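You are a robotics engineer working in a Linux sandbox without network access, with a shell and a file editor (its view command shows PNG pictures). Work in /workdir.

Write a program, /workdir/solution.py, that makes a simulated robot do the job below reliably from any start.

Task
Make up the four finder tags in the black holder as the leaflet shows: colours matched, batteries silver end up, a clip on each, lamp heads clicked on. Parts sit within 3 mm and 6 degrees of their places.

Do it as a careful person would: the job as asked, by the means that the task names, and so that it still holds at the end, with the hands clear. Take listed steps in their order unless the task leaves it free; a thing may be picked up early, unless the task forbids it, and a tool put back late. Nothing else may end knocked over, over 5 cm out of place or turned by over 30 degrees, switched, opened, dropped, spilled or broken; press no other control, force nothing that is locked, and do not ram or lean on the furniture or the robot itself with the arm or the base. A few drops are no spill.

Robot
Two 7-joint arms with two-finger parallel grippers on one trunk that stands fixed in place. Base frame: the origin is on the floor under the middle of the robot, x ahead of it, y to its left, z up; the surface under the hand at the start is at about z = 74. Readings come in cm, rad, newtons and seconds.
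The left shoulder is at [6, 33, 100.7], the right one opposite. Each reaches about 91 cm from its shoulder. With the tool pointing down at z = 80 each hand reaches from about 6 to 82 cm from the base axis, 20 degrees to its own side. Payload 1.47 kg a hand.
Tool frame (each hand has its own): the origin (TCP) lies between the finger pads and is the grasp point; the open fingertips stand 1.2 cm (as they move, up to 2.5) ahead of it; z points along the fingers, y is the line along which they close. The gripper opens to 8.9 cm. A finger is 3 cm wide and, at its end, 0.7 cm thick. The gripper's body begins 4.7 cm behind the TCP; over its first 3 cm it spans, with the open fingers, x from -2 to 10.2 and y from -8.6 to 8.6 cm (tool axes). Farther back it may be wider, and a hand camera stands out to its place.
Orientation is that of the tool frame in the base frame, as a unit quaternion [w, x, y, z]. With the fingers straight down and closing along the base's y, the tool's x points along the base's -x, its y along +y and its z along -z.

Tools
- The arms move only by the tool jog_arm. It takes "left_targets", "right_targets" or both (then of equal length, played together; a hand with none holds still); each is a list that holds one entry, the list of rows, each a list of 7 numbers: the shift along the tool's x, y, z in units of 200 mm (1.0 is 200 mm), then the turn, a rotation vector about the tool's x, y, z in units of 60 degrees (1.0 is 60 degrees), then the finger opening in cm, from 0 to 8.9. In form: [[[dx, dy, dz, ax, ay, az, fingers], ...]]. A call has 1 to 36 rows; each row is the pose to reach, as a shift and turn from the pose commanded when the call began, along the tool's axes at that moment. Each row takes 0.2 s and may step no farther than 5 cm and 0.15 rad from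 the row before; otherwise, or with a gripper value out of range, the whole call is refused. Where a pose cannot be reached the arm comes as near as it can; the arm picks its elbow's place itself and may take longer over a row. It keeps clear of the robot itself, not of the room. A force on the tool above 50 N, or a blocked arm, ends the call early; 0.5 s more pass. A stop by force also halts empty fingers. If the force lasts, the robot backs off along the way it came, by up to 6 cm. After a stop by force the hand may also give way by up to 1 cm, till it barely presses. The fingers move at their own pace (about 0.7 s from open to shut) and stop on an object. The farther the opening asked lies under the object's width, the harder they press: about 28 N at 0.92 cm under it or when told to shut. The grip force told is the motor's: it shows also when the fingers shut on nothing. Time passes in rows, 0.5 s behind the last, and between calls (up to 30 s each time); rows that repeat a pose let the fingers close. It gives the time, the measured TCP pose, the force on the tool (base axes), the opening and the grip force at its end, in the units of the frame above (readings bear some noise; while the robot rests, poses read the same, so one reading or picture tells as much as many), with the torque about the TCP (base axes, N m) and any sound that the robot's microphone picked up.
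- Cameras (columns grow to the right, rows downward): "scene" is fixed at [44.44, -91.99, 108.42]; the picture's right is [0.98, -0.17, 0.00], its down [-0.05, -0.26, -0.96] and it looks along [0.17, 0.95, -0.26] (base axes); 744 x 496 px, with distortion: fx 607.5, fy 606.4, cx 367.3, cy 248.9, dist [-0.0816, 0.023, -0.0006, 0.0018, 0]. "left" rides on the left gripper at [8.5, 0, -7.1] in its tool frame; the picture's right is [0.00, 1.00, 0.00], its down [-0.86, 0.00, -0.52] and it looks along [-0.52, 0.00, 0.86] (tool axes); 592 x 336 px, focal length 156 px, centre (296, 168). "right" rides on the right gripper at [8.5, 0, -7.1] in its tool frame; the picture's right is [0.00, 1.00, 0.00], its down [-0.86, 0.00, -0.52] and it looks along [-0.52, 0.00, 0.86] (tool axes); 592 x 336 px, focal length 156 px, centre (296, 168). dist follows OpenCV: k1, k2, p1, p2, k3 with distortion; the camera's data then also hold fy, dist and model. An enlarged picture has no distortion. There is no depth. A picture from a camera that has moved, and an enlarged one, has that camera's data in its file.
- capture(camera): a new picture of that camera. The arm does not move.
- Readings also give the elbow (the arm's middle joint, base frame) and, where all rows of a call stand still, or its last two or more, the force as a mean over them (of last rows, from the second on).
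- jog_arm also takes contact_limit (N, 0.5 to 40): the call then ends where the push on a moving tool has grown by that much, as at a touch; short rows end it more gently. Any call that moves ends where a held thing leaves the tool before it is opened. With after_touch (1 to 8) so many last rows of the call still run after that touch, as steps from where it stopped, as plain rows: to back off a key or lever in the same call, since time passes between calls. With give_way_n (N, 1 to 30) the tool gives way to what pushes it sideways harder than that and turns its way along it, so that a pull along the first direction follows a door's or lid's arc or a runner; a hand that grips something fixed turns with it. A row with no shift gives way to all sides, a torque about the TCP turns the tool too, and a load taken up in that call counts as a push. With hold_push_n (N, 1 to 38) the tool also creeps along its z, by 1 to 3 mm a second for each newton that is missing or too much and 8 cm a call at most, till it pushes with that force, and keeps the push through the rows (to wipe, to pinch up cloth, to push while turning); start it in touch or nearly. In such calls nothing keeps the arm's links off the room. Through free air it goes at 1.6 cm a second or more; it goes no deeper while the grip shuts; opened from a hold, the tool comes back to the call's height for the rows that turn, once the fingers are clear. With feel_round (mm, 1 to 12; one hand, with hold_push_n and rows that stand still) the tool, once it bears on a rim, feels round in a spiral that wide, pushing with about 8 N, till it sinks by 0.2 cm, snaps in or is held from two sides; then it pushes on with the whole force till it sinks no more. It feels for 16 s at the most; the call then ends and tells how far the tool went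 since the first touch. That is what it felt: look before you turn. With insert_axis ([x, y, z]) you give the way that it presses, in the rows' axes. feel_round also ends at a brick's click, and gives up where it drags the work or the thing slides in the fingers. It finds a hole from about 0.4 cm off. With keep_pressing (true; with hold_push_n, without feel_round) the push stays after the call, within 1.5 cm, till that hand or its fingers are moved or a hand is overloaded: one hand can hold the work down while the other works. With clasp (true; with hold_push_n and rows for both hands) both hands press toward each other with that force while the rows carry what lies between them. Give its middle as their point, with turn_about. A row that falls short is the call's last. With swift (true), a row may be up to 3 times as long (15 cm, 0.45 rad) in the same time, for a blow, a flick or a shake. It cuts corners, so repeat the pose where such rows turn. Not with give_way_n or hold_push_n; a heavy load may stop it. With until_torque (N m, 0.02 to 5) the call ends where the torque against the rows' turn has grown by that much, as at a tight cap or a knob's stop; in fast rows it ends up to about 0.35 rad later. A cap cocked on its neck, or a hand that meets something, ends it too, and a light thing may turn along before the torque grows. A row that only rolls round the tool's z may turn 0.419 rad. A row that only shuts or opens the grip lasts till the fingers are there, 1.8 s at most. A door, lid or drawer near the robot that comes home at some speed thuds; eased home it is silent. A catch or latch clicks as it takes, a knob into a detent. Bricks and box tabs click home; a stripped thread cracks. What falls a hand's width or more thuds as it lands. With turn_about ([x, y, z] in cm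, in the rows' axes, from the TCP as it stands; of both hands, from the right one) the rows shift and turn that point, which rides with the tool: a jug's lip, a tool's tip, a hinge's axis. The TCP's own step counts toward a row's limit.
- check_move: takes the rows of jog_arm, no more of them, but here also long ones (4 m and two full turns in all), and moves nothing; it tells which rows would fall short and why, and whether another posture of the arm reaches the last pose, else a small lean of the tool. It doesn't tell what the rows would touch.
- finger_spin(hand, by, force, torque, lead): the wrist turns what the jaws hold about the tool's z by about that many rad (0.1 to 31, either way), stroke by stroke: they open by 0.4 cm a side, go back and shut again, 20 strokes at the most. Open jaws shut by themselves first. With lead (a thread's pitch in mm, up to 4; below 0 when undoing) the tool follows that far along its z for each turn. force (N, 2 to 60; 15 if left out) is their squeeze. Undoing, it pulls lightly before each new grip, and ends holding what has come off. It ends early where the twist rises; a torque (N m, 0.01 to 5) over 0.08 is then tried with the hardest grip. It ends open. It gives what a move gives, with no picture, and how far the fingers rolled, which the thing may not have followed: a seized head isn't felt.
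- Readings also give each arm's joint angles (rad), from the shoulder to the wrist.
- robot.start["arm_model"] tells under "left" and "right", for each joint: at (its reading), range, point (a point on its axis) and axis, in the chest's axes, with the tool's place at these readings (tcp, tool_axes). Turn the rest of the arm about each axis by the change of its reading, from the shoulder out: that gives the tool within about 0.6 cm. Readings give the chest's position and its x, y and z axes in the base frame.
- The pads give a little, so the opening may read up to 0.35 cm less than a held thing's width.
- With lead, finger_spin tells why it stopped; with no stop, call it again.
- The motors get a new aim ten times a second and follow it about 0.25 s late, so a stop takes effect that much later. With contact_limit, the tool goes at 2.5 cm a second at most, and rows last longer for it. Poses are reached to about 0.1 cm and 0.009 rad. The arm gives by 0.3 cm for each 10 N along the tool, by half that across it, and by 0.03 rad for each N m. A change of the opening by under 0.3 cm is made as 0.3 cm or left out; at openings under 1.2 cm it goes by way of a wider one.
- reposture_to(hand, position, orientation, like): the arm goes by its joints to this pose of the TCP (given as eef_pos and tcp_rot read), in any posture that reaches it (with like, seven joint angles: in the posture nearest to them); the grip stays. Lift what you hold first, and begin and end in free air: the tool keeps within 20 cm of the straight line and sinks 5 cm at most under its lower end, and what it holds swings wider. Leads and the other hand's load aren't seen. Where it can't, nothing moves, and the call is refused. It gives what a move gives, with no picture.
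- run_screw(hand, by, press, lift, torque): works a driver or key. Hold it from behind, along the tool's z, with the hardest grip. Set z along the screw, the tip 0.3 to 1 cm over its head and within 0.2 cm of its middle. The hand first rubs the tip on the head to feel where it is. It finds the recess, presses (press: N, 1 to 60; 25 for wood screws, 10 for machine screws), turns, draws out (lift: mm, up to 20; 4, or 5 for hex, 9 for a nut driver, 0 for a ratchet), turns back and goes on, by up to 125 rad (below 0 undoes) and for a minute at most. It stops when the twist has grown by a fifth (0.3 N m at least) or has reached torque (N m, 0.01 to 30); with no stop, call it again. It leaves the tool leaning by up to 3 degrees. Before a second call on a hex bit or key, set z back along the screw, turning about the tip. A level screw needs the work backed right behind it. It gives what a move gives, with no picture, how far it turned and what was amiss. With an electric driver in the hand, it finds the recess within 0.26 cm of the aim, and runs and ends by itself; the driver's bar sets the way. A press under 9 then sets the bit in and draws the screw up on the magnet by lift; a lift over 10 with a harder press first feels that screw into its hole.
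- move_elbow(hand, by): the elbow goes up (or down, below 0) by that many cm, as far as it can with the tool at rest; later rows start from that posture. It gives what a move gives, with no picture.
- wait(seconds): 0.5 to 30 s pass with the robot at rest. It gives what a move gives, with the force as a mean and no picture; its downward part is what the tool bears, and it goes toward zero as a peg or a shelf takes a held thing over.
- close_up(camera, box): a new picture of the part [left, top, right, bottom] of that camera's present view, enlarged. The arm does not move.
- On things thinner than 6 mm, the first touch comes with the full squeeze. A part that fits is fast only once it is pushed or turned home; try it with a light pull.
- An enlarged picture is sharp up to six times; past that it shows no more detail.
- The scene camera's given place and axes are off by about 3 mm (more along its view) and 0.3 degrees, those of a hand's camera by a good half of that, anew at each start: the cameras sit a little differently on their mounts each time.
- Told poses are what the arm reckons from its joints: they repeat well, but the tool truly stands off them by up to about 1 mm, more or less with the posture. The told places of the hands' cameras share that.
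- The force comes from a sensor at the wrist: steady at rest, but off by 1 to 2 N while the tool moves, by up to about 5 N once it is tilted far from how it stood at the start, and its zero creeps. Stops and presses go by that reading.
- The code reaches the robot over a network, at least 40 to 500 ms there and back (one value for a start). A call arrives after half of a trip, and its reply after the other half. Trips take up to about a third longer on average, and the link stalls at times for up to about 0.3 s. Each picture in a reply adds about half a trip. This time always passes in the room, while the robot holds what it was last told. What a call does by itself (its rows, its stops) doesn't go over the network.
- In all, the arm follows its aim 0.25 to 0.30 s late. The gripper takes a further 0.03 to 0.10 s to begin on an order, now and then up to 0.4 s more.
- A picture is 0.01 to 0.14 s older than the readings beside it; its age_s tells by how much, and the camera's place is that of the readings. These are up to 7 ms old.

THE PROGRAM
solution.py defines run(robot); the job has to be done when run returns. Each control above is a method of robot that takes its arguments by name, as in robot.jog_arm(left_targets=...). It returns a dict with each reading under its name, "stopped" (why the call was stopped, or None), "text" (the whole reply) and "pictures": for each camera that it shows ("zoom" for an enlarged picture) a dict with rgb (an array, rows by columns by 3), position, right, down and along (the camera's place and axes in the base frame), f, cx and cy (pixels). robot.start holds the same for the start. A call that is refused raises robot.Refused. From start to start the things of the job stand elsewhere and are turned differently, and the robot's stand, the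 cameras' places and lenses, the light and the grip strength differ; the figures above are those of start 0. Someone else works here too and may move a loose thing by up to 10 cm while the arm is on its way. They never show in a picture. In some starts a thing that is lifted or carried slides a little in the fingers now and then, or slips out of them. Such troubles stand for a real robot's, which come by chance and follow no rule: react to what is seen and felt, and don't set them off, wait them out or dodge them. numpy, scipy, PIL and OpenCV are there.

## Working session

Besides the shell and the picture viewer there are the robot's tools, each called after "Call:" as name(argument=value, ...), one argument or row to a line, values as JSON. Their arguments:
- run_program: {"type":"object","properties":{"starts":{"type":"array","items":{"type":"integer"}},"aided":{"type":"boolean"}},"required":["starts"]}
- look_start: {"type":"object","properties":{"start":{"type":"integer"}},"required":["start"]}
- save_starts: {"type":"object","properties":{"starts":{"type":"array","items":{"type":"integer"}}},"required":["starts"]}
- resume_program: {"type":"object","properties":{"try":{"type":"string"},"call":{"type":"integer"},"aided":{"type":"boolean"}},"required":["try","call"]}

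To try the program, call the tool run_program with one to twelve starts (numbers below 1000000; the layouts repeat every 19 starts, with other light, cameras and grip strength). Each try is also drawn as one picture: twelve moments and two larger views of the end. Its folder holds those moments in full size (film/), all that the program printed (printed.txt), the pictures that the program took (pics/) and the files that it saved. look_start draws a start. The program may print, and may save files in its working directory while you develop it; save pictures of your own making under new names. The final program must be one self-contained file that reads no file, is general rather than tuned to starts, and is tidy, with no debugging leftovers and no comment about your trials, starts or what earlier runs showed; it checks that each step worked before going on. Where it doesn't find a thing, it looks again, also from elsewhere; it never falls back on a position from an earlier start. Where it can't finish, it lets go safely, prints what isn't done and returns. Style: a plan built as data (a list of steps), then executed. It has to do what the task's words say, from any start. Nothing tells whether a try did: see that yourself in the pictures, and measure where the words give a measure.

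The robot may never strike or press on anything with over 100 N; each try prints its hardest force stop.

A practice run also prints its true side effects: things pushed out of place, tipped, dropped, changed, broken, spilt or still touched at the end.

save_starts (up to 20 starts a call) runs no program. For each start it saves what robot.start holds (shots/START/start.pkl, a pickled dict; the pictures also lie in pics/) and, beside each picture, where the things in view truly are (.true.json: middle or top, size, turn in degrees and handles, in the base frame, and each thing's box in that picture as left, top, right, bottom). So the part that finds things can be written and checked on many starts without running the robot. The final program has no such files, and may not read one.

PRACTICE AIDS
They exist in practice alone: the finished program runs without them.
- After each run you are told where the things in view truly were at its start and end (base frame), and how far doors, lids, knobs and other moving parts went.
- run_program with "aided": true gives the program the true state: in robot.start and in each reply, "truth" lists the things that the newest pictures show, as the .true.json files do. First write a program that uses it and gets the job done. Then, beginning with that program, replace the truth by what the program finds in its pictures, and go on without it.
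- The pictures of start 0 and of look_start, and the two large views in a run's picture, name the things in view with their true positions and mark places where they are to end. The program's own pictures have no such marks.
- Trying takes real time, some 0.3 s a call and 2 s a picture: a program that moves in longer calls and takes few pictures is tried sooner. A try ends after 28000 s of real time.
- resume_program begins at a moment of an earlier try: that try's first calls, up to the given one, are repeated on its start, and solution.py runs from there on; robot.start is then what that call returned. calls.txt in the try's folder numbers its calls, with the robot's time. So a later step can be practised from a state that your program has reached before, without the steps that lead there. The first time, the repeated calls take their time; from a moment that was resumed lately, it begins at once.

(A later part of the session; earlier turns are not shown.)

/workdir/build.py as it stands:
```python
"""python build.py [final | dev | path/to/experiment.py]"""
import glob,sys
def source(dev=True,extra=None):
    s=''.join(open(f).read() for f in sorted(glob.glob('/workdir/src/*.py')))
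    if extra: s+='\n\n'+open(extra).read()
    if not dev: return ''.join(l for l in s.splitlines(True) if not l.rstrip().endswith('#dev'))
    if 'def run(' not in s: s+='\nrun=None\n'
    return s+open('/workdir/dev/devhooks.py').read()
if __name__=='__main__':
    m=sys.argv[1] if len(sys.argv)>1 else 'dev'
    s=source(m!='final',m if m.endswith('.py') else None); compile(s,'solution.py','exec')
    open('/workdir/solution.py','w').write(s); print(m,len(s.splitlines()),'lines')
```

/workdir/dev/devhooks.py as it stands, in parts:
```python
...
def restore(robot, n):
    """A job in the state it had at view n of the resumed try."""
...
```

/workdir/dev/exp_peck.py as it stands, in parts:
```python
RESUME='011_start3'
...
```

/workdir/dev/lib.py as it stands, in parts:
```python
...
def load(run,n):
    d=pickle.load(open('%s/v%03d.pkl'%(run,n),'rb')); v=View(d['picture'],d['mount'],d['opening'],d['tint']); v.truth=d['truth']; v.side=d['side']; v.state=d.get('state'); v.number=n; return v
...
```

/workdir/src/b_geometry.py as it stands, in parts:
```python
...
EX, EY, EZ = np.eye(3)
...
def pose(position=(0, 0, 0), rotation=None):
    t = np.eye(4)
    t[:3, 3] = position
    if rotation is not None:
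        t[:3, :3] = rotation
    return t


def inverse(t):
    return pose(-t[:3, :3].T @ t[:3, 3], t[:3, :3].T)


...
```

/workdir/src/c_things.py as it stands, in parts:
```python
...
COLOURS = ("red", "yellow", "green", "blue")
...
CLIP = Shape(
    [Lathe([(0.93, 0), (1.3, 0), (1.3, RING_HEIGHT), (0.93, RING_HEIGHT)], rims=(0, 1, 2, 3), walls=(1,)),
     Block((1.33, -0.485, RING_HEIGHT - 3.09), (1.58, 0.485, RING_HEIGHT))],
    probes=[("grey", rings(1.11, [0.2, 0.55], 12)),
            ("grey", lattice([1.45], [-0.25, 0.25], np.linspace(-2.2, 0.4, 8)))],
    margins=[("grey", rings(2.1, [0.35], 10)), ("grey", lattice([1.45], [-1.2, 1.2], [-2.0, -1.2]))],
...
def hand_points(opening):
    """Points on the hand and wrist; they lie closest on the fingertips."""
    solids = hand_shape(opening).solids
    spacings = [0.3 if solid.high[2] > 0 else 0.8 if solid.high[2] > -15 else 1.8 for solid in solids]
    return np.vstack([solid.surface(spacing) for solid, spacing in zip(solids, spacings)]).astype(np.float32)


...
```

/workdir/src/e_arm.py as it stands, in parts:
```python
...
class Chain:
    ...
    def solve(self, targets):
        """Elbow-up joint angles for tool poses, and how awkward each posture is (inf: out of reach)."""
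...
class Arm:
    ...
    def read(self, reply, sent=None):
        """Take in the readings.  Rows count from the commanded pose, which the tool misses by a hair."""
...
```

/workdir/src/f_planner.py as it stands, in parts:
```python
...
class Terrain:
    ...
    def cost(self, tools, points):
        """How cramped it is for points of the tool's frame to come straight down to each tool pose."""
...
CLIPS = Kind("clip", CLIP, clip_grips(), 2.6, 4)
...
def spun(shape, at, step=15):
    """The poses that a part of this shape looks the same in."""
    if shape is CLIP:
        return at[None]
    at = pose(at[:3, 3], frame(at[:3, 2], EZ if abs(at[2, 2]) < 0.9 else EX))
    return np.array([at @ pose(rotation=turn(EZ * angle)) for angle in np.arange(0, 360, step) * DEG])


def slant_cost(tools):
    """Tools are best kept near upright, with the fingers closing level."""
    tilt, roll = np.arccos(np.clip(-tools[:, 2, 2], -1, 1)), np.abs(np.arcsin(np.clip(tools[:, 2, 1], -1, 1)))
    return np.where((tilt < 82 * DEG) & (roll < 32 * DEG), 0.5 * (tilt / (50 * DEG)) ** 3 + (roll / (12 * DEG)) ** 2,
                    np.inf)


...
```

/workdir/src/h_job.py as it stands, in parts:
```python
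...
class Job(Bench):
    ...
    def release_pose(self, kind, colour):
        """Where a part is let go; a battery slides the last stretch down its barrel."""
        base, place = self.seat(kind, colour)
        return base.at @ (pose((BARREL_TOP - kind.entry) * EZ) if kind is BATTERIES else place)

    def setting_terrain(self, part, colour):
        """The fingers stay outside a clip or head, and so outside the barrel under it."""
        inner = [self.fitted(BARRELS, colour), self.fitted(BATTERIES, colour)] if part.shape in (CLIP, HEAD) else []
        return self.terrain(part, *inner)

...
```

```bash
cd /workdir; cat src/h_job.py; cat dev/devhooks.py dev/lib.py dev/brief.py dev/show.py dev/ov.py
```

```text
# ---------------------------------------------------------------- the job

HOVER, SQUEEZE = 4.5, 0.95
EASY, HARD = 5.0, 9.0
SEATED = (0.15, 0.15, 0.06, 0.02, 0.02, 0.15)
Step = namedtuple("Step", "action kind colour", defaults=(None, None))


class Later(Exception):
    """A step is best left till others have made room."""


class Job(Bench):
    """Taking parts and fitting them."""

    def fitted(self, kind, colour):
        return next((part for part in self.parts if part.shape is kind.shape and part.tag == colour), None)

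    def seat(self, kind, colour):
        """The thing that takes a part, and the part's final pose in that thing's frame."""
        if kind is BARRELS:
            return self.holder, pose((0, HOLE_PLACES[colour], HOLE_FLOOR))
        barrel = self.fitted(BARRELS, colour)
        if kind is CLIPS:
            return barrel, pose(BARREL_SHOULDER * EZ, turn(EZ * np.pi))
        return barrel, pose((BARREL_FLOOR if kind is BATTERIES else BARREL_SHOULDER + RING_HEIGHT) * EZ)

    def release_pose(self, kind, colour):
        """Where a part is let go; a battery slides the last stretch down its barrel."""
        base, place = self.seat(kind, colour)
        return base.at @ (pose((BARREL_TOP - kind.entry) * EZ) if kind is BATTERIES else place)

    def setting_terrain(self, part, colour):
        """The fingers stay outside a clip or head, and so outside the barrel under it."""
        inner = [self.fitted(BARRELS, colour), self.fitted(BATTERIES, colour)] if part.shape in (CLIP, HEAD) else []
        return self.terrain(part, *inner)

    # ---- choosing

    def options(self, part, *without):
        arms = {arm: 0.5 * (arm is not self.arm) for arm in self.arms}
        return pick_options(part, self.terrain(part, *without), arms)

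    def free_places(self, part):
        """Handy poses in which to put a part down on a free stretch of the table."""
        ground = self.ground
        free = ground.bare & (ground.raster(self.things(part)) == 0)
        room = cv2.distanceTransform(free.astype(np.uint8), cv2.DIST_L2, 5)[::10, ::10] * CELL
        spots = ground.corner + np.dstack([*np.meshgrid(*map(np.arange, room.shape[::-1])), 0 * room])
        front = apply(self.holder.at, (-18, 0, 0))
        scores = np.minimum(room, 6) - 0.04 * np.linalg.norm(spots - front, axis=2)
        places = []
        for _ in range(3):
            spot = spots[np.unravel_index(scores.argmax(), scores.shape)]
            scores[np.linalg.norm(spots - spot, axis=2) < 9] = -9
            for rest in RESTS[part.shape][:2]:
                for at in headings(part.shape, rest, 30 * DEG):
                    if at[0, 2] >= 0.45 * np.hypot(*at[:2, 2]) - 1e-6 and (abs(at[2, 2]) < 0.99 or at[0, 0] < 0.1
                                                                          or part.shape is not CLIP):
                        places.append(spun(part.shape, shifted(at, spot + 0.05 * EZ), 30))
        return np.concatenate(places)

    def choose(self, kind, colour, patient):
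        """The next move for a step, and whether it fits the part or only puts one aside."""
        goals = spun(kind.shape, self.release_pose(kind, colour))
        parts = [part for part in self.parts if part.shape is kind.shape and part.at is not None and not part.tag
                 and part.colour in (None, colour)]
        if not parts:
            self.survey()
            raise Trouble(f"no {kind.name} for the {colour} tag is to be seen")
        parts.sort(key=lambda part: gap(part.at, goals[0])[0] - 100 * part.sure)
        best, options = None, {}
        for part in parts:
            options[part] = self.options(part)
            best = best_move(options[part], goals, self.setting_terrain(part, colour), best.cost if best else np.inf) or best
            if best and best.cost < EASY:
                return best, True
        note("  not easy", best and best.cost, [len(o) and round(o[0].cost, 1) for o in options.values()])  #dev
        if patient:
            raise Later()
        aside = None
        for part in parts:
            if part.asides < 3:
                limit = min(best.cost - 4 if best else np.inf, aside.cost if aside else np.inf)
                aside = best_move(options[part], self.free_places(part), self.terrain(part), limit) or aside
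        if not (aside or best) or (aside or best).cost > HARD:
            aside = self.clear_round(parts, (aside or best).cost if aside or best else np.inf) or aside
        if not (aside or best):
            raise Trouble(f"there is no way to take a {kind.name} for the {colour} tag")
        return (aside, False) if aside else (best, True)

    def clear_round(self, parts, limit):
        """A move that takes away a loose part which is in the way of one of these."""
        for part in parts:
            near = [other for other in self.parts if other.at is not None and other is not part and not other.tag
                    and other.shape is not BATTERY and np.linalg.norm(other.middle - part.middle) < 8]
            freed = self.options(part, *near)
            if near and freed and freed[0].cost < limit - 2:
                for other in sorted(near, key=lambda other: np.linalg.norm(other.middle - part.middle)):
                    move = best_move(self.options(other), self.free_places(other), self.terrain(other), limit)
                    if move and other.asides < 3:
                        return move
        return None

    # ---- taking

    def track(self, part, tool):
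        """Check a part's pose from where the hand is; returns the tool pose that goes with it."""
        view = self.arm.view(box_round(part.middle, part.shape.radius + 0.6))
        quality, at = judge(part, [view], part.at, (0.3, 0.3, 0.06, 0.025, 0.025, 0.2), 0.2, self.things(part))
        note("track", part.name, quality, np.array(part.last), apply(at, part.shape.middle) - part.middle, gap(at, part.at)[1] / DEG)  #dev
        if quality < 0.45 or not same_pose(part.shape, at, part.at, 0.6, 12 * DEG):
            part.doubted = True
            raise Trouble(f"the {part.name} does not lie as it did")
        moved = at @ inverse(part.at) @ tool
        part.at = at
        return shifted(moved, max(tool[2, 3] - 0.03 - moved[2, 3], 0) * EZ)

    def pick(self, move):
        arm, part, width = move.arm, move.part, move.grip.width
        self.use(arm)
        arm.width = width + move.slack
        self.travel(shifted(move.tool, HOVER * EZ))
        self.review()
        tool = self.track(part, move.tool)
        arm.go(shifted(tool, (HOVER - 0.5) * EZ))
        arm.follow(arm.line([shifted(tool, 0.6 * EZ)], 0.5) + arm.line_from(shifted(tool, 0.6 * EZ), [tool], 0.2),
                   contact_limit=6)
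        if gap(arm.tool, tool)[0] > 0.3:
            part.doubted = True
            raise Trouble(f"the fingers met something beside the {part.name}")
        tool = self.track(part, tool)
        aside = (tool[:3, 3] - arm.tool[:3, 3]) @ tool[:3, 1]
        if abs(aside) > 0.06:
            arm.go(shifted(arm.tool, aside * tool[:3, 1]), pace=0.3)
        arm.set_fingers(width - SQUEEZE)
        held = inverse(arm.tool) @ part.at
        held = shifted(held, (apply(move.grip.part, part.shape.middle) - apply(held, part.shape.middle))[1] * EY)
        self.lose(part)
        self.load = Load(part, held, width)
        if not width - 0.6 < arm.opening < width + 0.3:
            self.let_go()
            raise Trouble(f"the fingers did not close on the {part.name} as they should")
        self.measure_load()

    def measure_load(self):
        """How the held part sits in the fingers now."""
        part, at, width = self.load
        view = self.arm.view(self.load_box())
        quality, found = judge(part, [view], at, (0.12, 0.05, 0.12, 0.03, 0.05, 0.04), 0.2, self.things(), held=True)
        note("load", part.name, quality, np.array(part.last), apply(found, part.shape.middle) - apply(at, part.shape.middle), turn_vector(found[:3, :3] @ at[:3, :3].T) / DEG, held_truth(view, part, found))  #dev
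        self.load = Load(part, found, width)

    def load_box(self):
        part, at, _ = self.load
        return box_round(apply(self.arm.tool @ at, part.shape.middle), part.shape.radius + 0.5)

    def let_go(self):
        """Open the fingers a little and go straight up."""
        arm, (part, at, width) = self.arm, self.load
        part.at, self.load = arm.tool @ at, None
        arm.set_fingers(max(width, arm.opening) + 0.8)
        arm.go(shifted(arm.tool, 1.5 * EZ), shifted(arm.tool, 5.5 * EZ), pace=1.2, loosely=True)

    # ---- putting

    def put_aside(self, goals):
        arm, part = self.arm, self.load.part
        cost, index = best_setting(arm, self.load.at, self.load.width, goals, self.terrain())
        if not np.isfinite(cost):
            raise Trouble(f"there is no way to put the {part.name} down")
        self.travel(shifted(goals[index] @ inverse(self.load.at), 2.5 * EZ))
        self.measure_load()
        tool = goals[index] @ inverse(self.load.at)
        tool = shifted(tool, max(self.ground.level + 0.2 - apply(tool, hand_points(round(arm.opening, 1)))[:, 2].min(), 0) * EZ)
        arm.go(shifted(tool, 1.0 * EZ), pace=1.0)
        arm.follow(arm.line([tool], 0.15), contact_limit=4)
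        self.let_go()
        part.asides += 1
        part.doubted = True

    def stand_off(self, tool, base, mouth):
        """A tool pose near the given one that shows the base clearly, and the held part against the bare table."""
        part, at, width = self.load
        back = unit(np.cross(tool[:3, 1], EZ))
        poses = np.array([shifted(tool, up * EZ + away * back + side * tool[:3, 1])
                          for up, away, side in itertools.product((0, 3), (5, 0, -3, -6, -9), (0, -5, 5))])
        poses[:, 2, 3] += np.maximum(self.terrain().lift(poses, self.carried()), 0)
        costs = self.arm.chain.solve(poses)[1] + 0.1 * np.linalg.norm(poses[:, :3, 3] - tool[:3, 3], axis=1)
        for k, at_tool in enumerate(poses):
            eye, load = (at_tool @ self.arm.mount)[:3, 3], Thing("load", part.shape, at=at_tool @ at)
            hand = Thing("hand", hand_shape(round(width, 1)), at=at_tool)
            edges = apply(base.at, base.shape.edges(apply(inverse(base.at), eye))[0])
            edges = edges[np.linalg.norm(edges - mouth, axis=1) < 4.5]
            costs[k] += 6 * (1 - unhidden(eye, edges, [hand, load] + in_the_way(eye, mouth, 3, self.things(base))).mean())
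            rays = load.points[::17] - eye
            behind = eye + rays * ((self.ground.level - eye[2]) / np.minimum(rays[:, 2:], -0.1))
            bare = self.ground.bare[self.ground.cells(behind)] & unhidden(eye, behind, self.things()[:1])
            costs[k] += 2.5 * (1 - bare.mean())
        note("  stand off", poses[costs.argmin()][:3, 3] - tool[:3, 3], costs.min())  #dev
        return poses[costs.argmin()]

    def measure_base(self, base, view):
        """Where the holder or a barrel stands, as this camera sees it from here."""
        part, at, _ = self.load
        others = self.things(base, self.holder) + [Thing("load", part.shape, at=view.tool @ at)]
        quality, found = judge(base, [view], base.at, SEATED[:3] + (0.002, 0.002, 0.003) if base is self.holder
                               else SEATED, 0.15, others + [self.holder] * (base is not self.holder))
        note("base", base.name, quality, np.array(base.last), apply(found, base.shape.middle) - base.middle, found[:3, 2] / DEG)  #dev
        if quality < 0.45 or gap(found, base.at)[0] > 0.6:
            raise Trouble(f"the {base.name} is not where it was")
        base.at = found if base is self.holder else pose(found[:3, 3], frame(found[:3, 2], self.holder.at[:3, 0]))

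    def insert(self, kind, colour):
        arm, part = self.arm, self.load.part
        base = self.seat(kind, colour)[0]
        terrain = self.setting_terrain(part, colour)

        def aim():
            goals = spun(kind.shape, self.release_pose(kind, colour))
            cost, index = best_setting(arm, self.load.at, self.load.width, goals, terrain)
            note("  setting", cost, index)  #dev
            if not np.isfinite(cost):
                raise Trouble(f"the {part.name} can't be fitted as it is held")
            return goals[index]

        goal = aim()
        mouth = apply(goal, kind.entry * EZ) if kind is BARRELS else apply(base.at, BARREL_TOP * EZ)
        self.travel(self.stand_off(shifted(goal @ inverse(self.load.at), (kind.entry + 1) * EZ), base, mouth))
        self.measure_load()
        self.measure_base(base, arm.view(box_round(mouth - 1.5 * EZ, 4.5 if kind is BARRELS else 3.2)))
        goal = aim()
        axis = goal[:3, 2]
        self.travel(shifted(goal @ inverse(self.load.at), (kind.entry + 0.9) * axis))
        self.measure_load()
        tool = goal @ inverse(self.load.at)
        start = shifted(tool, (kind.entry + 0.3) * axis)
        arm.go(start, pace=0.4)
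        if gap(arm.tool, start)[0] > 0.03:
            arm.go(start, pace=0.4)
        note("  start error", arm.tool[:3, 3] - start[:3, 3], gap(arm.tool, start)[1] / DEG)  #dev
        beyond = 0 if kind is BATTERIES else 0.3
        arm.follow(arm.line([shifted(tool, -beyond * axis)], 0.15), contact_limit=4)
        short = (arm.tool[:3, 3] - tool[:3, 3]) @ axis
        note("  short", short, arm.tool[:3, 3] - tool[:3, 3], arm.force)  #dev
        if short > 0.35:
            arm.follow([arm.tool] * 10, hold_push_n=8, insert_axis=(-axis @ arm.tool[:3, :3]).tolist(), feel_round=3)
            short = (arm.tool[:3, 3] - tool[:3, 3]) @ axis
            note("  short after push", short, arm.tool[:3, 3] - tool[:3, 3], arm.force)  #dev
        if short > 0.4:
            raise Trouble(f"the {part.name} did not go home")
        if kind is HEADS:
            part.clicked = self.press(axis)
        self.let_go()
        part.tag = colour
        self.verify(kind, colour)

    def press(self, axis):
        """Push in ever harder steps till a head snaps home; returns whether it was heard to."""
        arm, start = self.arm, self.arm.tool
        arm.follow(arm.line([shifted(start, -1.2 * axis)], 0.2), contact_limit=9)
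        for _ in range(8):
            if "snap" in arm.text or arm.force @ axis > 28 or gap(arm.tool, start)[0] > 0.8:
                break
            arm.follow([shifted(arm.tool, -0.2 * axis)] * 2)
        return "snap" in arm.text

    def verify(self, kind, colour):
        part = self.fitted(kind, colour)
        base, place = self.seat(kind, colour)
        part.at = base.at @ place
        view = self.arm.view(box_round(part.middle, part.shape.radius + 1))
        quality, at = judge(part, [view], part.at, (0.15, 0.15, 0.5, 0.03, 0.03, 0.2), 0.2, self.things(part))
        note("verify", part.name, quality, np.array(part.last), at[:3, 3] - part.at[:3, 3], turn_vector(at[:3, :3] @ part.at[:3, :3].T) / DEG)  #dev
        note("   truth", [t for t in DEV["truth"] or () if np.hypot(*(t["centre"] - part.at[:3, 3])[:2]) < 1.2 and t["name"].endswith(kind.name)])  #dev

    # ---- the steps

    def recover(self):
        """After trouble: free the hand, and learn how things lie now."""
        arm = self.arm
        if self.load:
            part, at, width = self.load
            arm.follow([arm.tool] * 2)
            if arm.opening < width - 0.6:
                part.last_seen, self.load = apply(arm.tool @ at, part.shape.middle), None
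                arm.set_fingers(width + 0.8)
            else:
                arm.go(shifted(arm.tool, 3 * EZ), pace=0.5, loosely=True)
                self.put_aside(self.free_places(part))

    def settle(self):
        for part in self.parts:
            if part.doubted and part.at is not None and not part.tag:
                self.inspect(part)
            part.doubted = False
        self.find_lost()

    def fit_part(self, kind, colour, patient):
        for _ in range(8):
            if self.fitted(kind, colour):
                return
            try:
                self.recover()
                self.settle()
                move, fits = self.choose(kind, colour, patient)
                if move.part.shape is CLIP and not move.part.sure:
                    self.inspect(move.part)
                    continue
                note("MOVE", colour, move.part.name, move.arm.side, "fit" if fits else "aside", move.cost, move.tool, "lean", np.degrees(np.arctan2(move.grip.part[0, 2], -move.grip.part[2, 2])), move.slack)  #dev
                self.pick(move)
                if fits:
                    self.insert(kind, colour)
                else:
                    self.put_aside(move.goals)
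            except (Trouble, self.robot.Refused) as trouble:
                note("TROUBLE", trouble)  #dev
                print("  ", trouble)  #dev

    def prepare(self):
        for arm in self.arms:
            self.park(arm)
        self.find_holder()
        self.ground = Ground(self.holder)
        self.survey()


def run(robot):
    job = Job(robot)
    DEV['job'] = job  #dev
    job.prepare()
    for kind in (BARRELS, BATTERIES, CLIPS, HEADS):
        for patient in (True, False):
            for colour in COLOURS:
                try:
                    job.fit_part(kind, colour, patient)
                except Later:
                    pass
    job.rise()


# ---------------------------------------------------------------- development hooks
import pickle, time, os, traceback
DEV = dict(n=0, calls=0, t0=time.time(), truth=None, live=False)
def fmt(a):
    if isinstance(a, np.ndarray):
        if a.shape == (4, 4): return fmt(a[:3, 3]) + 'z' + fmt(a[:3, 2]) + 'x' + fmt(a[:3, 0])
        return '[' + ' '.join('%.3f' % v if abs(v) < 10 else '%.2f' % v for v in a.ravel()) + ']'
    if isinstance(a, (float, np.floating)): return '%.3f' % a
    return str(a)
def note(*a):
    line = ' '.join(fmt(x) for x in a)
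    if DEV['live']:
        with open('log.txt', 'a') as f: print(line, file=f)
    elif DEV.get('echo', True): print(line)
def keep(view, picture, arm):
    view.number = DEV['n']; DEV['n'] += 1
    if DEV['live']:
        pickle.dump(dict(picture=picture, mount=arm.mount, opening=arm.opening, tint=arm.tint, side=arm.side, truth=DEV['truth'], state=state()), open('v%03d.pkl' % view.number, 'wb'))
        note('   view', view.number, 'f', int(view.focal))
def state():
    j = DEV.get('job')
    return j and dict(at=[t.at for t in j.fixtures + j.parts], tag=[t.tag for t in j.fixtures + j.parts], extra=[{k: v for k, v in t.__dict__.items() if k not in ('shape', 'at', 'tag')} for t in j.fixtures + j.parts], load=j.load and (j.parts.index(j.load.part), j.load.at, j.load.width))
def restore(robot, n):
    """A job in the state it had at view n of the resumed try."""
    job = Job(robot); DEV['job'] = job; run = '/workdir/runs/' + RESUME
    for k in range(n + 1):
        d = pickle.load(open('%s/v%03d.pkl' % (run, k), 'rb')); arm = job.arms[d['side'] == 'right']
        arm.mount, arm.tint = d['mount'], d['tint']; arm.calibrated = not np.allclose(arm.mount, MOUNT)
    st = d['state']; job.arm = arm
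    for t, at, tag in zip(job.fixtures + job.parts, st['at'], st['tag']): t.at, t.tag = at, tag
    for t, ex in zip(job.fixtures + job.parts, st.get('extra', ())): t.__dict__.update(ex)
    for a in job.arms: a.read(robot.now); a.width = a.opening
    if st['load']: job.load = Load(job.parts[st['load'][0]], *st['load'][1:]); arm.width = job.load.width - SQUEEZE
    job.ground = Ground(job.holder)
    if os.path.exists(run + '/ground.npz'): job.ground.__dict__.update(np.load(run + '/ground.npz')); job.ground.charted = True; keep_ground(job.ground)
    return job
def keep_ground(g):
    if DEV['live']: np.savez_compressed('ground.npz', top=g.top, bare=g.bare, clutter=g.clutter, corner=g.corner)
def held_truth(view, part, at):
    w = view.tool @ at; p = part.shape.points @ w[:3, :3].T + w[:3, 3]; c = apply(w, part.shape.middle)
    ts = [t for t in DEV['truth'] or () if t['name'].endswith(KINDS[part.shape].name)]
    if not ts: return ''
    t = min(ts, key=lambda t: np.linalg.norm(t['centre'] - c))
    return 'true-est(tool) ' + fmt((t['centre'] - c) @ view.tool[:3, :3]) + ' tilt %s vs %.1f' % (t['tilt'], np.degrees(np.arccos(np.clip(w[2, 2], -1, 1))))
class Logged:
    def __init__(s, robot):
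        s.robot = robot; s.start = robot.start; s.Refused = robot.Refused; DEV['live'] = True; DEV['truth'] = robot.start.get('truth')
        pickle.dump(robot.start, open('start.pkl', 'wb'))
    @classmethod
    def resumed(cls, robot, run):
        s = cls(robot); s.now = robot.start; s.start = pickle.load(open('/workdir/runs/%s/start.pkl' % run, 'rb')); pickle.dump(s.start, open('start.pkl', 'wb')); return s
    def __getattr__(s, name):
        def call(**kw):
            DEV['calls'] += 1
            r = getattr(s.robot, name)(**kw)
            if r.get('truth'): DEV['truth'] = r['truth']
            if name not in ('capture', 'close_up', 'check_move'):
                h = kw.get('hand') or ('left' if 'left_targets' in kw else 'right')
                rows = kw.get(h + '_targets', [[]])[0]
                extra = [l for l in r['text'].split('\n') if not l.startswith(('left_', 'right_', 'chest', 'time', 'truth', 'left joints', 'right joints'))]
                note('   #%d' % DEV['calls'], name[:3], h[0], len(rows), {k: v for k, v in kw.items() if k not in ('hand', 'position', 'orientation', 'like') and 'targets' not in k} or '', 't', r['time'], r[h + '_eef_pos'], 'w', r[h + '_opening'], 'g', r[h + '_grip_force'], 'F', r[h + '_contact_force'], 'q', np.round(r[h + '_joint angles'], 2).tolist(), r['stopped'] or '', ' | '.join(extra)[:300])
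            return r
        return call
_run = run
def run(robot):
    try: _run(Logged.resumed(robot, globals()['RESUME']) if 'RESUME' in globals() else Logged(robot))
    finally: note('real seconds', time.time() - DEV['t0'], 'cpu', time.process_time())
import sys,glob,pickle; sys.path.insert(0,'/workdir')
import build; exec(build.source())
from PIL import Image
def load(run,n):
    d=pickle.load(open('%s/v%03d.pkl'%(run,n),'rb')); v=View(d['picture'],d['mount'],d['opening'],d['tint']); v.truth=d['truth']; v.side=d['side']; v.state=d.get('state'); v.number=n; return v
PAL=np.array([(200,200,180),(255,255,255),(30,30,30),(150,100,50),(255,0,0),(255,255,0),(0,200,0),(0,0,255)],np.uint8)
def tile(ims,out,cols=3,scale=1.):
    ims=[cv2.resize(i,None,fx=scale,fy=scale,interpolation=cv2.INTER_AREA if scale<1 else cv2.INTER_CUBIC) for i in ims]
    h=max(i.shape[0] for i in ims); w=max(i.shape[1] for i in ims); ims=[np.pad(i,((0,h-i.shape[0]),(0,w-i.shape[1]),(0,0))) for i in ims]
    while len(ims)%cols: ims.append(ims[0]*0)
    Image.fromarray(np.vstack([np.hstack(ims[i:i+cols]) for i in range(0,len(ims),cols)])).save(out)
def overlay(v,things=(),k=2,label=None):
    im=cv2.resize(v.rgb,None,fx=k,fy=k,interpolation=cv2.INTER_CUBIC)
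    for t in things:
        if t.at is None: continue
        P,_=t.shape.edges(apply(inverse(t.at),v.eye)); P=apply(t.at,P); uv,_=v.project(P); ok=v.shows(uv)&unhidden(v.eye,P,[v.hand])
        for a in uv[ok]: cv2.circle(im,(int(((a[0]+.5)*k-.5)*8),int(((a[1]+.5)*k-.5)*8)),6,(255,0,255),-1,cv2.LINE_AA,3)
    cv2.putText(im,str(label if label is not None else getattr(v,'number','')),(4,14*k),0,.45*k,(0,255,255),k)
    return im
NAMES=[('holder',HOLDER,None),('battery rack',RACK,None),('peg board',PEG_BOARD,None)]+[(c+' '+k.name,k.shape,c) for k in (BARRELS,HEADS) for c in COLOURS]+[(k.name,k.shape,None) for k in (BATTERIES,CLIPS) for c in COLOURS]
def world(v):
    T=[Thing(n,s,c,at) for (n,s,c),at in zip(NAMES,v.state['at'])]
    for t,g in zip(T,v.state['tag']): t.tag=g
    L=v.state['load']; ld=None
    if L: ld=T[3+L[0]]; ld.at=v.tool@L[1]; ld.held=L[1]; ld.width=L[2]
    return T,ld
import sys,re
# prints moves with only the noteworthy lines
for run in sys.argv[1:]:
    print('==',run); v=None; last=None
    for l in open('runs/%s/log.txt'%run):
        l=l.rstrip()
        if l.startswith('   view'): v=l.split()[1]; continue
        if l.startswith('MOVE'):
            m=re.match(r'MOVE (\w+) (.*) (left|right) (\w+) (\S+) .*lean (\S+)',l); print('M v%s'%v,m[1],m[2],m[3][0],m[4],m[5][:4],'lean',m[6][:-4])
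        elif l.startswith('load'):
            n=[float(x) for x in re.findall(r'-?\d+\.\d+',l)]
            if 'true' in l and (max(map(abs,n[10:13]))>.17 or max(map(abs,n[4:7]))>.15 or max(map(abs,n[7:10]))>2.5): print('   v%s'%v,re.sub(r'(\.\d\d)\d',r'\1',l))
        elif l.startswith('TROUBLE'):
            if l!=last: print('   v%s'%v,l[:120])
            last=l
        elif 'short after' in l or 'fell short' in l: print('   ',l[:110])
        elif l.startswith('   #') and ('heard' in l and 'snap' not in l or 'left the' in l): print('   ',l[:30],l[l.rfind(']')+1:][:100])
exec(open('/workdir/dev/lib.py').read())
run=sys.argv[1]; mode=sys.argv[2]; ims=[]
for n in map(int,sys.argv[3:]):
    v=load(run,n); im=v.rgb.copy(); cv2.putText(im,str(n),(4,16),0,.55,(0,255,255),2); ims.append(im)
    if 'p' in mode:
        p=PAL[v.paints]; p[v.blind]=p[v.blind]//2+(60,0,60); ims.append(p)
tile(ims,'/workdir/tmp/show.png',cols=int(mode[-1]),scale=1 if mode[-1]=='2' else 0.8 if mode[-1]=='3' else 0.66)
exec(open('/workdir/dev/lib.py').read())
ims=[]
for a in sys.argv[2:]:
    if a.startswith('0'): run='runs/'+a; continue
    v=load(run,int(a)); T,ld=world(v); ims.append(overlay(v,T,k=2))
c=int(sys.argv[1]); tile(ims,'/workdir/tmp/show.png',cols=c,scale=1.33/c)
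```

```bash
cd /workdir; ls runs; for k in barrel battery clip head; do echo "== verify $k"; grep -h "^verify.*$k" runs/01[1-9]*/log.txt | cut -c1-130 | head -24; done
```

```text
002_start0
003_start13
004_start13
005_start13
006_start1
006_start11
006_start17
006_start9
007_start0
007_start1
007_start2
007_start3
007_start4
007_start5
007_start6
007_start7
007_start8
007_start9
008_start5
008_start8
009_start5
010_start5
011_start12
011_start3
011_start4
011_start8
012_start12
013_start3
014_start3
== verify barrel
verify red barrel 0.865 [0.868 0.882 127.29] [0.106 -0.121 0.013] [-0.392 -0.668 -0.018]
verify yellow barrel 0.871 [0.874 0.889 127.69] [0.164 -0.112 0.082] [-0.577 -0.482 -0.048]
verify green barrel 0.845 [0.815 0.897 130.26] [0.095 -0.102 0.106] [-0.576 -0.222 -0.068]
verify blue barrel 0.866 [0.856 0.897 121.70] [0.059 -0.159 0.152] [-0.368 -0.159 -0.037]
verify red barrel 0.847 [0.862 0.853 128.38] [0.118 -0.049 0.048] [-0.481 -0.638 -0.013]
verify yellow barrel 0.849 [0.865 0.853 127.52] [0.117 -0.089 0.067] [-0.645 -0.372 -0.019]
verify green barrel 0.854 [0.832 0.897 120.33] [0.056 -0.067 0.120] [-0.539 -0.309 -0.043]
verify blue barrel 0.818 [0.765 0.897 111.70] [0.013 -0.061 0.125] [-0.571 -0.327 -0.022]
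verify red barrel 0.860 [0.859 0.882 129.12] [0.103 -0.122 0.056] [-0.297 -0.488 -0.026]
verify yellow barrel 0.869 [0.875 0.882 129.25] [0.113 -0.120 0.061] [-0.375 -0.450 -0.051]
verify green barrel 0.795 [0.726 0.892 129.08] [0.040 -0.135 0.080] [-0.510 -0.108 -0.040]
verify blue barrel 0.832 [0.790 0.897 119.95] [0.036 -0.129 0.170] [-0.506 -0.275 -0.042]
verify red barrel 0.850 [0.839 0.882 128.90] [0.181 -0.060 0.037] [-0.305 -0.838 -0.056]
verify yellow barrel 0.827 [0.793 0.882 129.06] [0.203 -0.066 0.064] [-0.588 -0.987 -0.095]
verify green barrel 0.768 [0.694 0.872 122.22] [0.175 -0.067 0.100] [-0.386 -0.530 -0.046]
verify blue barrel 0.812 [0.755 0.895 120.81] [0.130 -0.105 0.086] [-0.810 -0.721 -0.069]
== verify battery
verify battery 0.629 [0.917 0.459 46.48] [0.086 -0.020 0.464] [0.571 1.009 -0.037]
verify battery 0.627 [0.958 0.440 40.97] [0.071 -0.078 0.238] [0.171 0.572 0.007]
verify battery 0.651 [0.852 0.530 44.92] [-0.006 -0.089 0.290] [0.402 0.717 0.091]
verify battery 0.675 [0.862 0.565 42.98] [0.063 0.048 0.102] [0.721 0.474 0.155]
verify battery 0.535 [0.828 0.368 46.09] [-0.087 -0.045 -0.085] [-0.560 -0.557 -0.143]
verify battery 0.662 [0.912 0.515 41.80] [0.132 -0.012 0.196] [0.488 0.441 -0.146]
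verify battery 0.639 [0.862 0.504 46.18] [0.028 -0.057 0.333] [0.248 0.059 0.036]
verify battery 0.580 [0.866 0.415 43.10] [-0.036 -0.023 -0.164] [-0.312 0.048 -0.019]
verify battery 0.516 [0.825 0.345 43.12] [0.007 0.023 -0.175] [-0.445 -0.521 0.118]
verify battery 0.554 [0.949 0.345 45.11] [0.090 -0.092 0.467] [0.535 0.640 0.022]
verify battery 0.677 [0.879 0.558 42.44] [0.051 -0.082 0.241] [0.496 0.560 0.103]
verify battery 0.667 [0.886 0.538 42.56] [-0.023 0.136 0.330] [-1.126 -0.376 -0.227]
verify battery 0.653 [0.864 0.526 45.40] [-0.036 0.089 0.219] [-0.566 -0.094 -0.121]
verify battery 0.632 [0.826 0.514 47.62] [0.056 -0.010 0.429] [1.168 0.574 -0.668]
verify battery 0.696 [0.873 0.595 42.04] [-0.040 0.022 -0.358] [-0.530 -0.995 0.056]
== verify clip
verify clip 0.866 [0.846 0.909 117.38] [0.046 -0.069 -0.173] [-0.421 0.304 -0.363]
verify clip 0.805 [0.810 0.818 127.70] [0.051 0.011 -0.066] [-0.426 -0.442 -2.284]
verify clip 0.863 [0.837 0.909 136.34] [0.057 -0.105 -0.130] [0.470 -0.869 -1.267]
verify clip 0.866 [0.846 0.909 120.74] [-0.001 -0.038 -0.179] [-0.562 0.352 -0.875]
verify clip 0.819 [0.754 0.909 130.67] [-0.161 -0.024 -0.092] [0.080 0.341 6.255]
verify clip 0.860 [0.832 0.909 138.42] [-0.050 0.058 0.013] [-1.697 -0.199 1.135]
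verify clip 0.840 [0.801 0.902 124.39] [0.158 -0.010 -0.150] [0.290 0.798 3.034]
verify clip 0.859 [0.830 0.909 137.93] [-0.015 0.066 -0.076] [0.944 -0.138 0.666]
verify clip 0.862 [0.834 0.909 139.40] [0.082 0.002 -0.034] [-0.342 -1.127 0.881]
verify clip 0.865 [0.842 0.909 140.38] [0.056 -0.061 -0.034] [-1.233 -0.482 1.756]
verify clip 0.857 [0.826 0.909 139.35] [0.087 -0.026 -0.073] [0.331 -1.015 -1.238]
verify clip 0.864 [0.838 0.909 143.61] [0.083 0.013 -0.102] [0.943 -0.948 -2.029]
== verify head
verify yellow lamp head 0.653 [0.904 0.486 93.02] [0.182 0.048 -0.123] [0.666 -1.895 0.194]
verify green lamp head 0.618 [0.828 0.474 120.87] [0.062 0.054 -0.072] [-0.009 0.404 0.037]
verify blue lamp head 0.696 [0.859 0.579 121.14] [0.064 0.001 -0.127] [0.055 -0.285 -0.013]
verify red lamp head 0.667 [0.918 0.500 99.04] [0.182 0.000 -0.193] [0.108 -1.719 -0.056]
verify red lamp head 0.445 [0.723 0.281 110.50] [0.050 -0.003 -0.214] [0.525 1.308 1.038]
verify green lamp head 0.573 [0.839 0.403 104.78] [0.179 -0.065 0.085] [1.276 -0.403 0.201]
verify yellow lamp head 0.558 [0.754 0.425 98.38] [0.042 -0.025 0.090] [-0.477 -1.060 0.084]
verify blue lamp head 0.749 [0.851 0.675 127.19] [0.117 -0.065 -0.114] [-0.078 -0.331 -0.006]
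verify yellow lamp head 0.627 [0.728 0.553 120.91] [0.007 0.055 -0.019] [-0.349 -0.097 -0.024]
verify green lamp head 0.485 [0.708 0.342 97.52] [-0.097 0.043 0.010] [-0.255 -0.642 -0.039]
verify red lamp head 0.590 [0.918 0.395 74.45] [0.062 0.102 -0.109] [1.010 -1.734 -0.212]
verify blue lamp head 0.590 [0.752 0.477 96.87] [0.041 0.010 -0.084] [-0.349 -1.994 -0.035]
```

```bash
cd /workdir; python - <<'E'
import json,glob,collections
c=collections.Counter()
for n in range(19):
    seen={}
    for f in glob.glob('shots/%d/pics/*.true.json'%n):
        d=json.load(open(f))
        for t in (d if isinstance(d,list) else d.get('things',d)):
            seen[t['name'],round(t['centre'][0]),round(t['centre'][1])]=t
    for k,t in seen.items():
        nm=t['name'].split()[-1]
        c[nm,round(t.get('tilt',-1)/10)*10 if t.get('tilt') is not None else None]+=1
print(sorted(c.items(),key=str)); print(t)
E
grep -B12 "can't be fitted" runs/01[1-9]*/log.txt | grep -E "MOVE|setting|^.*load |can't" | cut -c1-230 | head -20
```

```text
[(('barrel', 0), 76), (('battery', 0), 76), (('clip', 0), 1), (('clip', 10), 1), (('clip', 110), 1), (('clip', 40), 67), (('clip', 50), 2), (('clip', 90), 4), (('head', 90), 76)]
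{'name': 'lamp head', 'centre': [44.4, -39.6, 75.3], 'size': [2.6, 2.6, 4.2], 'yaw': 121.0, 'tilt': 92, 'foot_top_z': [73.9, 76.6], 'box': [26, 111, 56, 131]}
runs/011_start12/log.txt-load clip 0.586 [0.768 0.455 189.87] [-0.154 0.022 -0.092] [-2.239 0.346 1.502] true-est(tool) [0.039 -0.047 -0.050] tilt 42 vs 42.3
runs/011_start12/log.txt-  setting inf 0
runs/011_start12/log.txt:TROUBLE the clip can't be fitted as it is held
runs/011_start8/log.txt-load clip 0.618 [0.603 0.644 189.29] [-0.177 0.004 -0.048] [-1.754 0.036 1.073] true-est(tool) [-0.066 -0.066 -0.035] tilt 42 vs 42.8
runs/011_start8/log.txt-  setting 1.436 0
runs/011_start8/log.txt-load clip 0.760 [0.662 0.886 190.35] [0.007 0.004 -0.004] [-0.341 0.232 0.120] true-est(tool) [-0.052 0.037 -0.014] tilt 1 vs 0.5
runs/011_start8/log.txt-  setting inf 0
runs/011_start8/log.txt:TROUBLE the clip can't be fitted as it is held
```

```bash
cd /workdir; grep -n -B22 "can't be fitted" runs/011_start8/log.txt | grep -vE "   #" | cut -c1-200 | head -30; grep -n -B14 "can't be fitted" runs/011_start12/log.txt | grep -vE "   #" | cut -c1-200 | head -30
```

```text
469-inspect clip 0.808 [52.28 -31.70 74.80]z[0.439 0.516 0.735]x[-0.476 -0.560 0.678]
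470-MOVE blue clip right fit 2.661 [52.45 -31.50 76.94]z[-0.008 -0.008 -1.000]x[0.648 0.762 -0.011] lean 42.000 0.900
472-   view 113 f 156
473-   view 114 f 745
474-track clip 0.811 [0.735 0.909 200.60] [0.036 -0.061 0.055] 0.574
477-   view 115 f 567
478-track clip 0.693 [0.623 0.782 189.14] [0.005 0.010 0.017] 0.211
480-lost clip
481-   view 116 f 589
482-load clip 0.618 [0.603 0.644 189.29] [-0.177 0.004 -0.048] [-1.754 0.036 1.073] true-est(tool) [-0.066 -0.066 -0.035] tilt 42 vs 42.8
483-  setting 1.436 0
484-  stand off [-5.163 4.832 3.020] 1.913
486-   view 117 f 814
487-load clip 0.760 [0.662 0.886 190.35] [0.007 0.004 -0.004] [-0.341 0.232 0.120] true-est(tool) [-0.052 0.037 -0.014] tilt 1 vs 0.5
488-   view 118 f 935
489-base blue barrel 0.781 [0.725 0.862 119.39] [-0.052 0.030 0.067] [0.337 -0.250 57.29]
490-  setting inf 0
491:TROUBLE the clip can't be fitted as it is held
590-   view 138 f 156
591-   view 139 f 895
592-track clip 0.851 [0.808 0.909 203.47] [-0.043 0.030 0.035] 0.318
595-   view 140 f 664
596-track clip 0.706 [0.810 0.625 189.73] [0.006 -0.012 0.009] 0.948
598-lost clip
599-   view 141 f 694
600-load clip 0.586 [0.768 0.455 189.87] [-0.154 0.022 -0.092] [-2.239 0.346 1.502] true-est(tool) [0.039 -0.047 -0.050] tilt 42 vs 42.3
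601-  setting inf 0
602:TROUBLE the clip can't be fitted as it is held
```

```bash
cd /workdir; cat > dev/t11.py <<'E'
exec(open('/workdir/dev/lib.py').read())
def offline(run,n):
    global RESUME; RESUME=run
    class R: start=pickle.load(open('/workdir/runs/%s/start.pkl'%run,'rb')); now=start; Refused=Exception
    return restore(R,n)
if __name__=='__main__':
  for run,n,col in (('011_start8',118,'blue'),('011_start12',141,None)):
    job=offline(run,n); part,at,width=job.load
    for colour in [col] if col else COLOURS:
        goals=spun(CLIP,job.release_pose(CLIPS,colour)); tools=goals@inverse(at); ter=job.setting_terrain(part,colour)
        q,c=job.arm.chain.solve(tools+pose(3*EZ)-np.eye(4))
        print(run,colour,slant_cost(tools),c,q.round(2),ter.cost(tools,hand_points(round(width+.8,1))),ter.cost(tools,hand_points(round(width,1))),tools[0,:3,2].round(2))
E
python dev/t11.py
```

```text
011_start8 blue [0.29519368] [1.18551063] [[ 0.31  0.36 -0.03  2.1  -1.78  0.15  1.98]] [0.] [0.] [ 0.67  0.03 -0.74]
011_start12 red [0.28918099] [0.30116828] [[ 0.66  0.39 -0.02  2.06 -1.38  0.41  1.9 ]] [1.2] [inf] [ 0.66 -0.   -0.75]
011_start12 yellow [0.2855269] [0.49873334] [[ 0.53  0.31 -0.02  2.18 -1.54  0.33  1.97]] [1.2] [inf] [ 0.66 -0.01 -0.75]
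011_start12 green [0.29015236] [0.76982402] [[ 0.39  0.24 -0.02  2.26 -1.75  0.25  2.06]] [1.2] [inf] [ 0.66 -0.01 -0.75]
011_start12 blue [0.29693301] [1.37388662] [[ 0.25  0.2  -0.01  2.3  -2.01  0.18  2.21]] [0.] [0.] [ 0.67 -0.01 -0.74]
```

```bash
cd /workdir; python - <<'E'
import re,glob,collections,numpy as np
D=collections.defaultdict(list)
for f in sorted(glob.glob('runs/011*/log.txt')):
    k=0;v=None
    for l in open(f):
        if l.startswith('   view'): v=l.split()[1]
        if l.startswith('MOVE'): k=0
        if l.startswith('load'):
            n=[float(x) for x in re.findall(r'-?\d+\.\d+',l)]
            kind=[x for x in ('barrel','battery','clip','head') if x in l][0]
            D[kind,min(k,2)].append((n[0],n[1],n[2],np.linalg.norm(n[4:7]),np.linalg.norm(n[7:10]),f[9:-8]+':'+v)); k+=1
for k in sorted(D):
    a=np.array([d[:5] for d in D[k]]); print(k,len(a),'q',np.percentile(a[:,0],[0,10,50]).round(2),'sup',np.percentile(a[:,1],[0,10,50]).round(2),'paint',np.percentile(a[:,2],[0,10,50]).round(2),'d',np.percentile(a[:,3],[50,90,100]).round(2),'rot',np.percentile(a[:,4],[50,90,100]).round(1),[d[5] for d in sorted(D[k],key=lambda d:d[1])[:2]])
E
```

```text
('barrel', 0) 16 q [0.69 0.77 0.83] sup [0.58 0.7  0.78] paint [0.76 0.87 0.9 ] d [0.1  0.15 0.18] rot [0.2 0.4 0.4] ['start8:32', 'start4:32']
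('barrel', 1) 16 q [0.75 0.77 0.82] sup [0.63 0.66 0.75] paint [0.9  0.9  0.92] d [0.02 0.03 0.07] rot [0.1 0.1 0.2] ['start8:33', 'start4:41']
('barrel', 2) 16 q [0.75 0.77 0.83] sup [0.62 0.66 0.77] paint [0.84 0.89 0.92] d [0.03 0.05 0.07] rot [0.2 0.4 0.4] ['start8:35', 'start4:43']
('battery', 0) 18 q [0.46 0.49 0.54] sup [0.54 0.57 0.71] paint [0.35 0.37 0.42] d [0.12 0.14 0.14] rot [0.5 1.1 1.3] ['start8:64', 'start8:56']
('battery', 1) 16 q [0.44 0.49 0.66] sup [0.62 0.65 0.74] paint [0.28 0.38 0.57] d [0.05 0.06 0.07] rot [1.1 1.7 2.1] ['start8:65', 'start4:57']
('battery', 2) 15 q [0.1  0.45 0.63] sup [0.58 0.63 0.69] paint [0.02 0.35 0.55] d [0.01 0.06 0.07] rot [0.4 1.1 1.2] ['start8:67', 'start8:51']
('clip', 0) 26 q [0.49 0.56 0.58] sup [0.51 0.6  0.65] paint [0.46 0.47 0.54] d [0.07 0.17 0.18] rot [2.  3.  3.3] ['start12:87', 'start8:102']
('clip', 1) 26 q [0.   0.76 0.79] sup [0.19 0.67 0.71] paint [-0.64  0.86  0.91] d [0.02 0.03 0.19] rot [0.4 1.4 2.3] ['start3:127', 'start8:103']
('clip', 2) 35 q [0.   0.68 0.83] sup [0.15 0.58 0.79] paint [-0.49  0.79  0.88] d [0.01 0.1  0.11] rot [0.6 3.  4.9] ['start3:130', 'start3:129']
('head', 0) 21 q [0.43 0.47 0.63] sup [0.64 0.73 0.79] paint [0.23 0.29 0.55] d [0.11 0.12 0.25] rot [0.6 1.7 2.4] ['start8:167', 'start3:255']
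('head', 1) 20 q [0.42 0.49 0.61] sup [0.63 0.64 0.75] paint [0.22 0.37 0.52] d [0.02 0.06 0.17] rot [0.1 0.8 3.4] ['start3:240', 'start3:212']
('head', 2) 20 q [0.54 0.55 0.59] sup [0.66 0.67 0.71] paint [0.37 0.44 0.51] d [0.01 0.08 0.11] rot [0.1 2.4 3.9] ['start3:214', 'start8:147']
```

```bash
cd /workdir; grep -n -A22 "view 125 " runs/011_start3/log.txt | cut -c1-250; python dev/ov.py 2 011_start3 126 127
```

```text
532:   view 125 f 687
533-track clip 0.616 [0.629 0.614 189.74] [-0.013 0.033 -0.016] 0.730
534-   #319 jog l 2  t 508.300 [38.63, 6.14, 77.11] w 2.600 g 22.900 F [0.3, 0.3, 0.2] q [0.65, 0.22, 0.03, 2.42, 0.01, 0.5, 0.69]  
535-lost clip
536-   view 126 f 715
537-load clip 0.557 [0.616 0.511 189.74] [0.067 -0.014 -0.024] [1.512 0.153 -0.822] true-est(tool) [0.045 0.050 -0.114] tilt 42 vs 42.3
538-  setting 0.425 0
539-  stand off [-4.999 0.100 0.000] 1.061
540-   #321 jog l 15  t 512.700 [50.72, -16.9, 85.08] w 2.510 g 27.600 F [-1.2, -0.3, -0.8] q [1.13, 0.61, -0.21, 1.73, -0.94, 0.56, 1.71]  
541-   view 127 f 831
542-load clip 0.000 [0.191 -0.637 182.33] [0.125 -0.044 0.132] [-0.451 2.140 -0.581] true-est(tool) [-0.071 0.168 -0.404] tilt 1 vs 1.8
543-   view 128 f 871
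544-base green barrel 0.864 [0.889 0.862 112.91] [-0.059 -0.058 -0.009] [0.134 0.144 57.30]
545-  setting 0.375 0
546-   #324 jog l 5  t 515.000 [55.51, -16.98, 85.07] w 2.510 g 27.900 F [-0.9, -0.4, -0.9] q [1.02, 0.7, -0.18, 1.58, -0.83, 0.57, 1.55]  
547-   view 129 f 844
548-load clip 0.269 [0.203 0.364 174.52] [-0.030 -0.038 0.052] [-0.439 0.988 -1.015] true-est(tool) [-0.067 0.134 -0.444] tilt 1 vs 1.5
549-   #326 jog l 3  t 516.600 [55.62, -17.03, 84.56] w 2.510 g 27.400 F [-1.2, -0.5, -0.7] q [1.0, 0.71, -0.15, 1.56, -0.8, 0.58, 1.49]  
550-   #327 jog l 2  t 517.700 [55.58, -17.06, 84.46] w 2.510 g 27.000 F [-0.8, -0.6, -0.5] q [1.01, 0.71, -0.16, 1.56, -0.81, 0.58, 1.51]  
551-  start error [0.000 0.016 -0.072] 0.443
552-   #328 jog l 21 {'contact_limit': 4} t 520.600 [55.59, -17.09, 83.45] w 2.510 g 27.500 F [-0.6, -0.9, 0.9] q [1.01, 0.73, -0.16, 1.56, -0.82, 0.57, 1.52] stopped in row 11 (left hand): the force on the tool changed by as much as was asked; the c
553-  short 1.818 [0.017 -0.007 1.818] [-0.600 -0.900 0.900]
554-   #329 jog l 10 {'hold_push_n': 8, 'insert_axis': [-0.6265518541666112, 0.016288551219178736, 0.7792095078600887], 'feel_round': 3} t 537.900 [55.66, -17.37, 83.37] w 2.510 g 27.200 F [-0.6, 0.5, 6.9] q [1.03, 0.74, -0.18, 1.54, -0.82, 0.57, 1.5
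```

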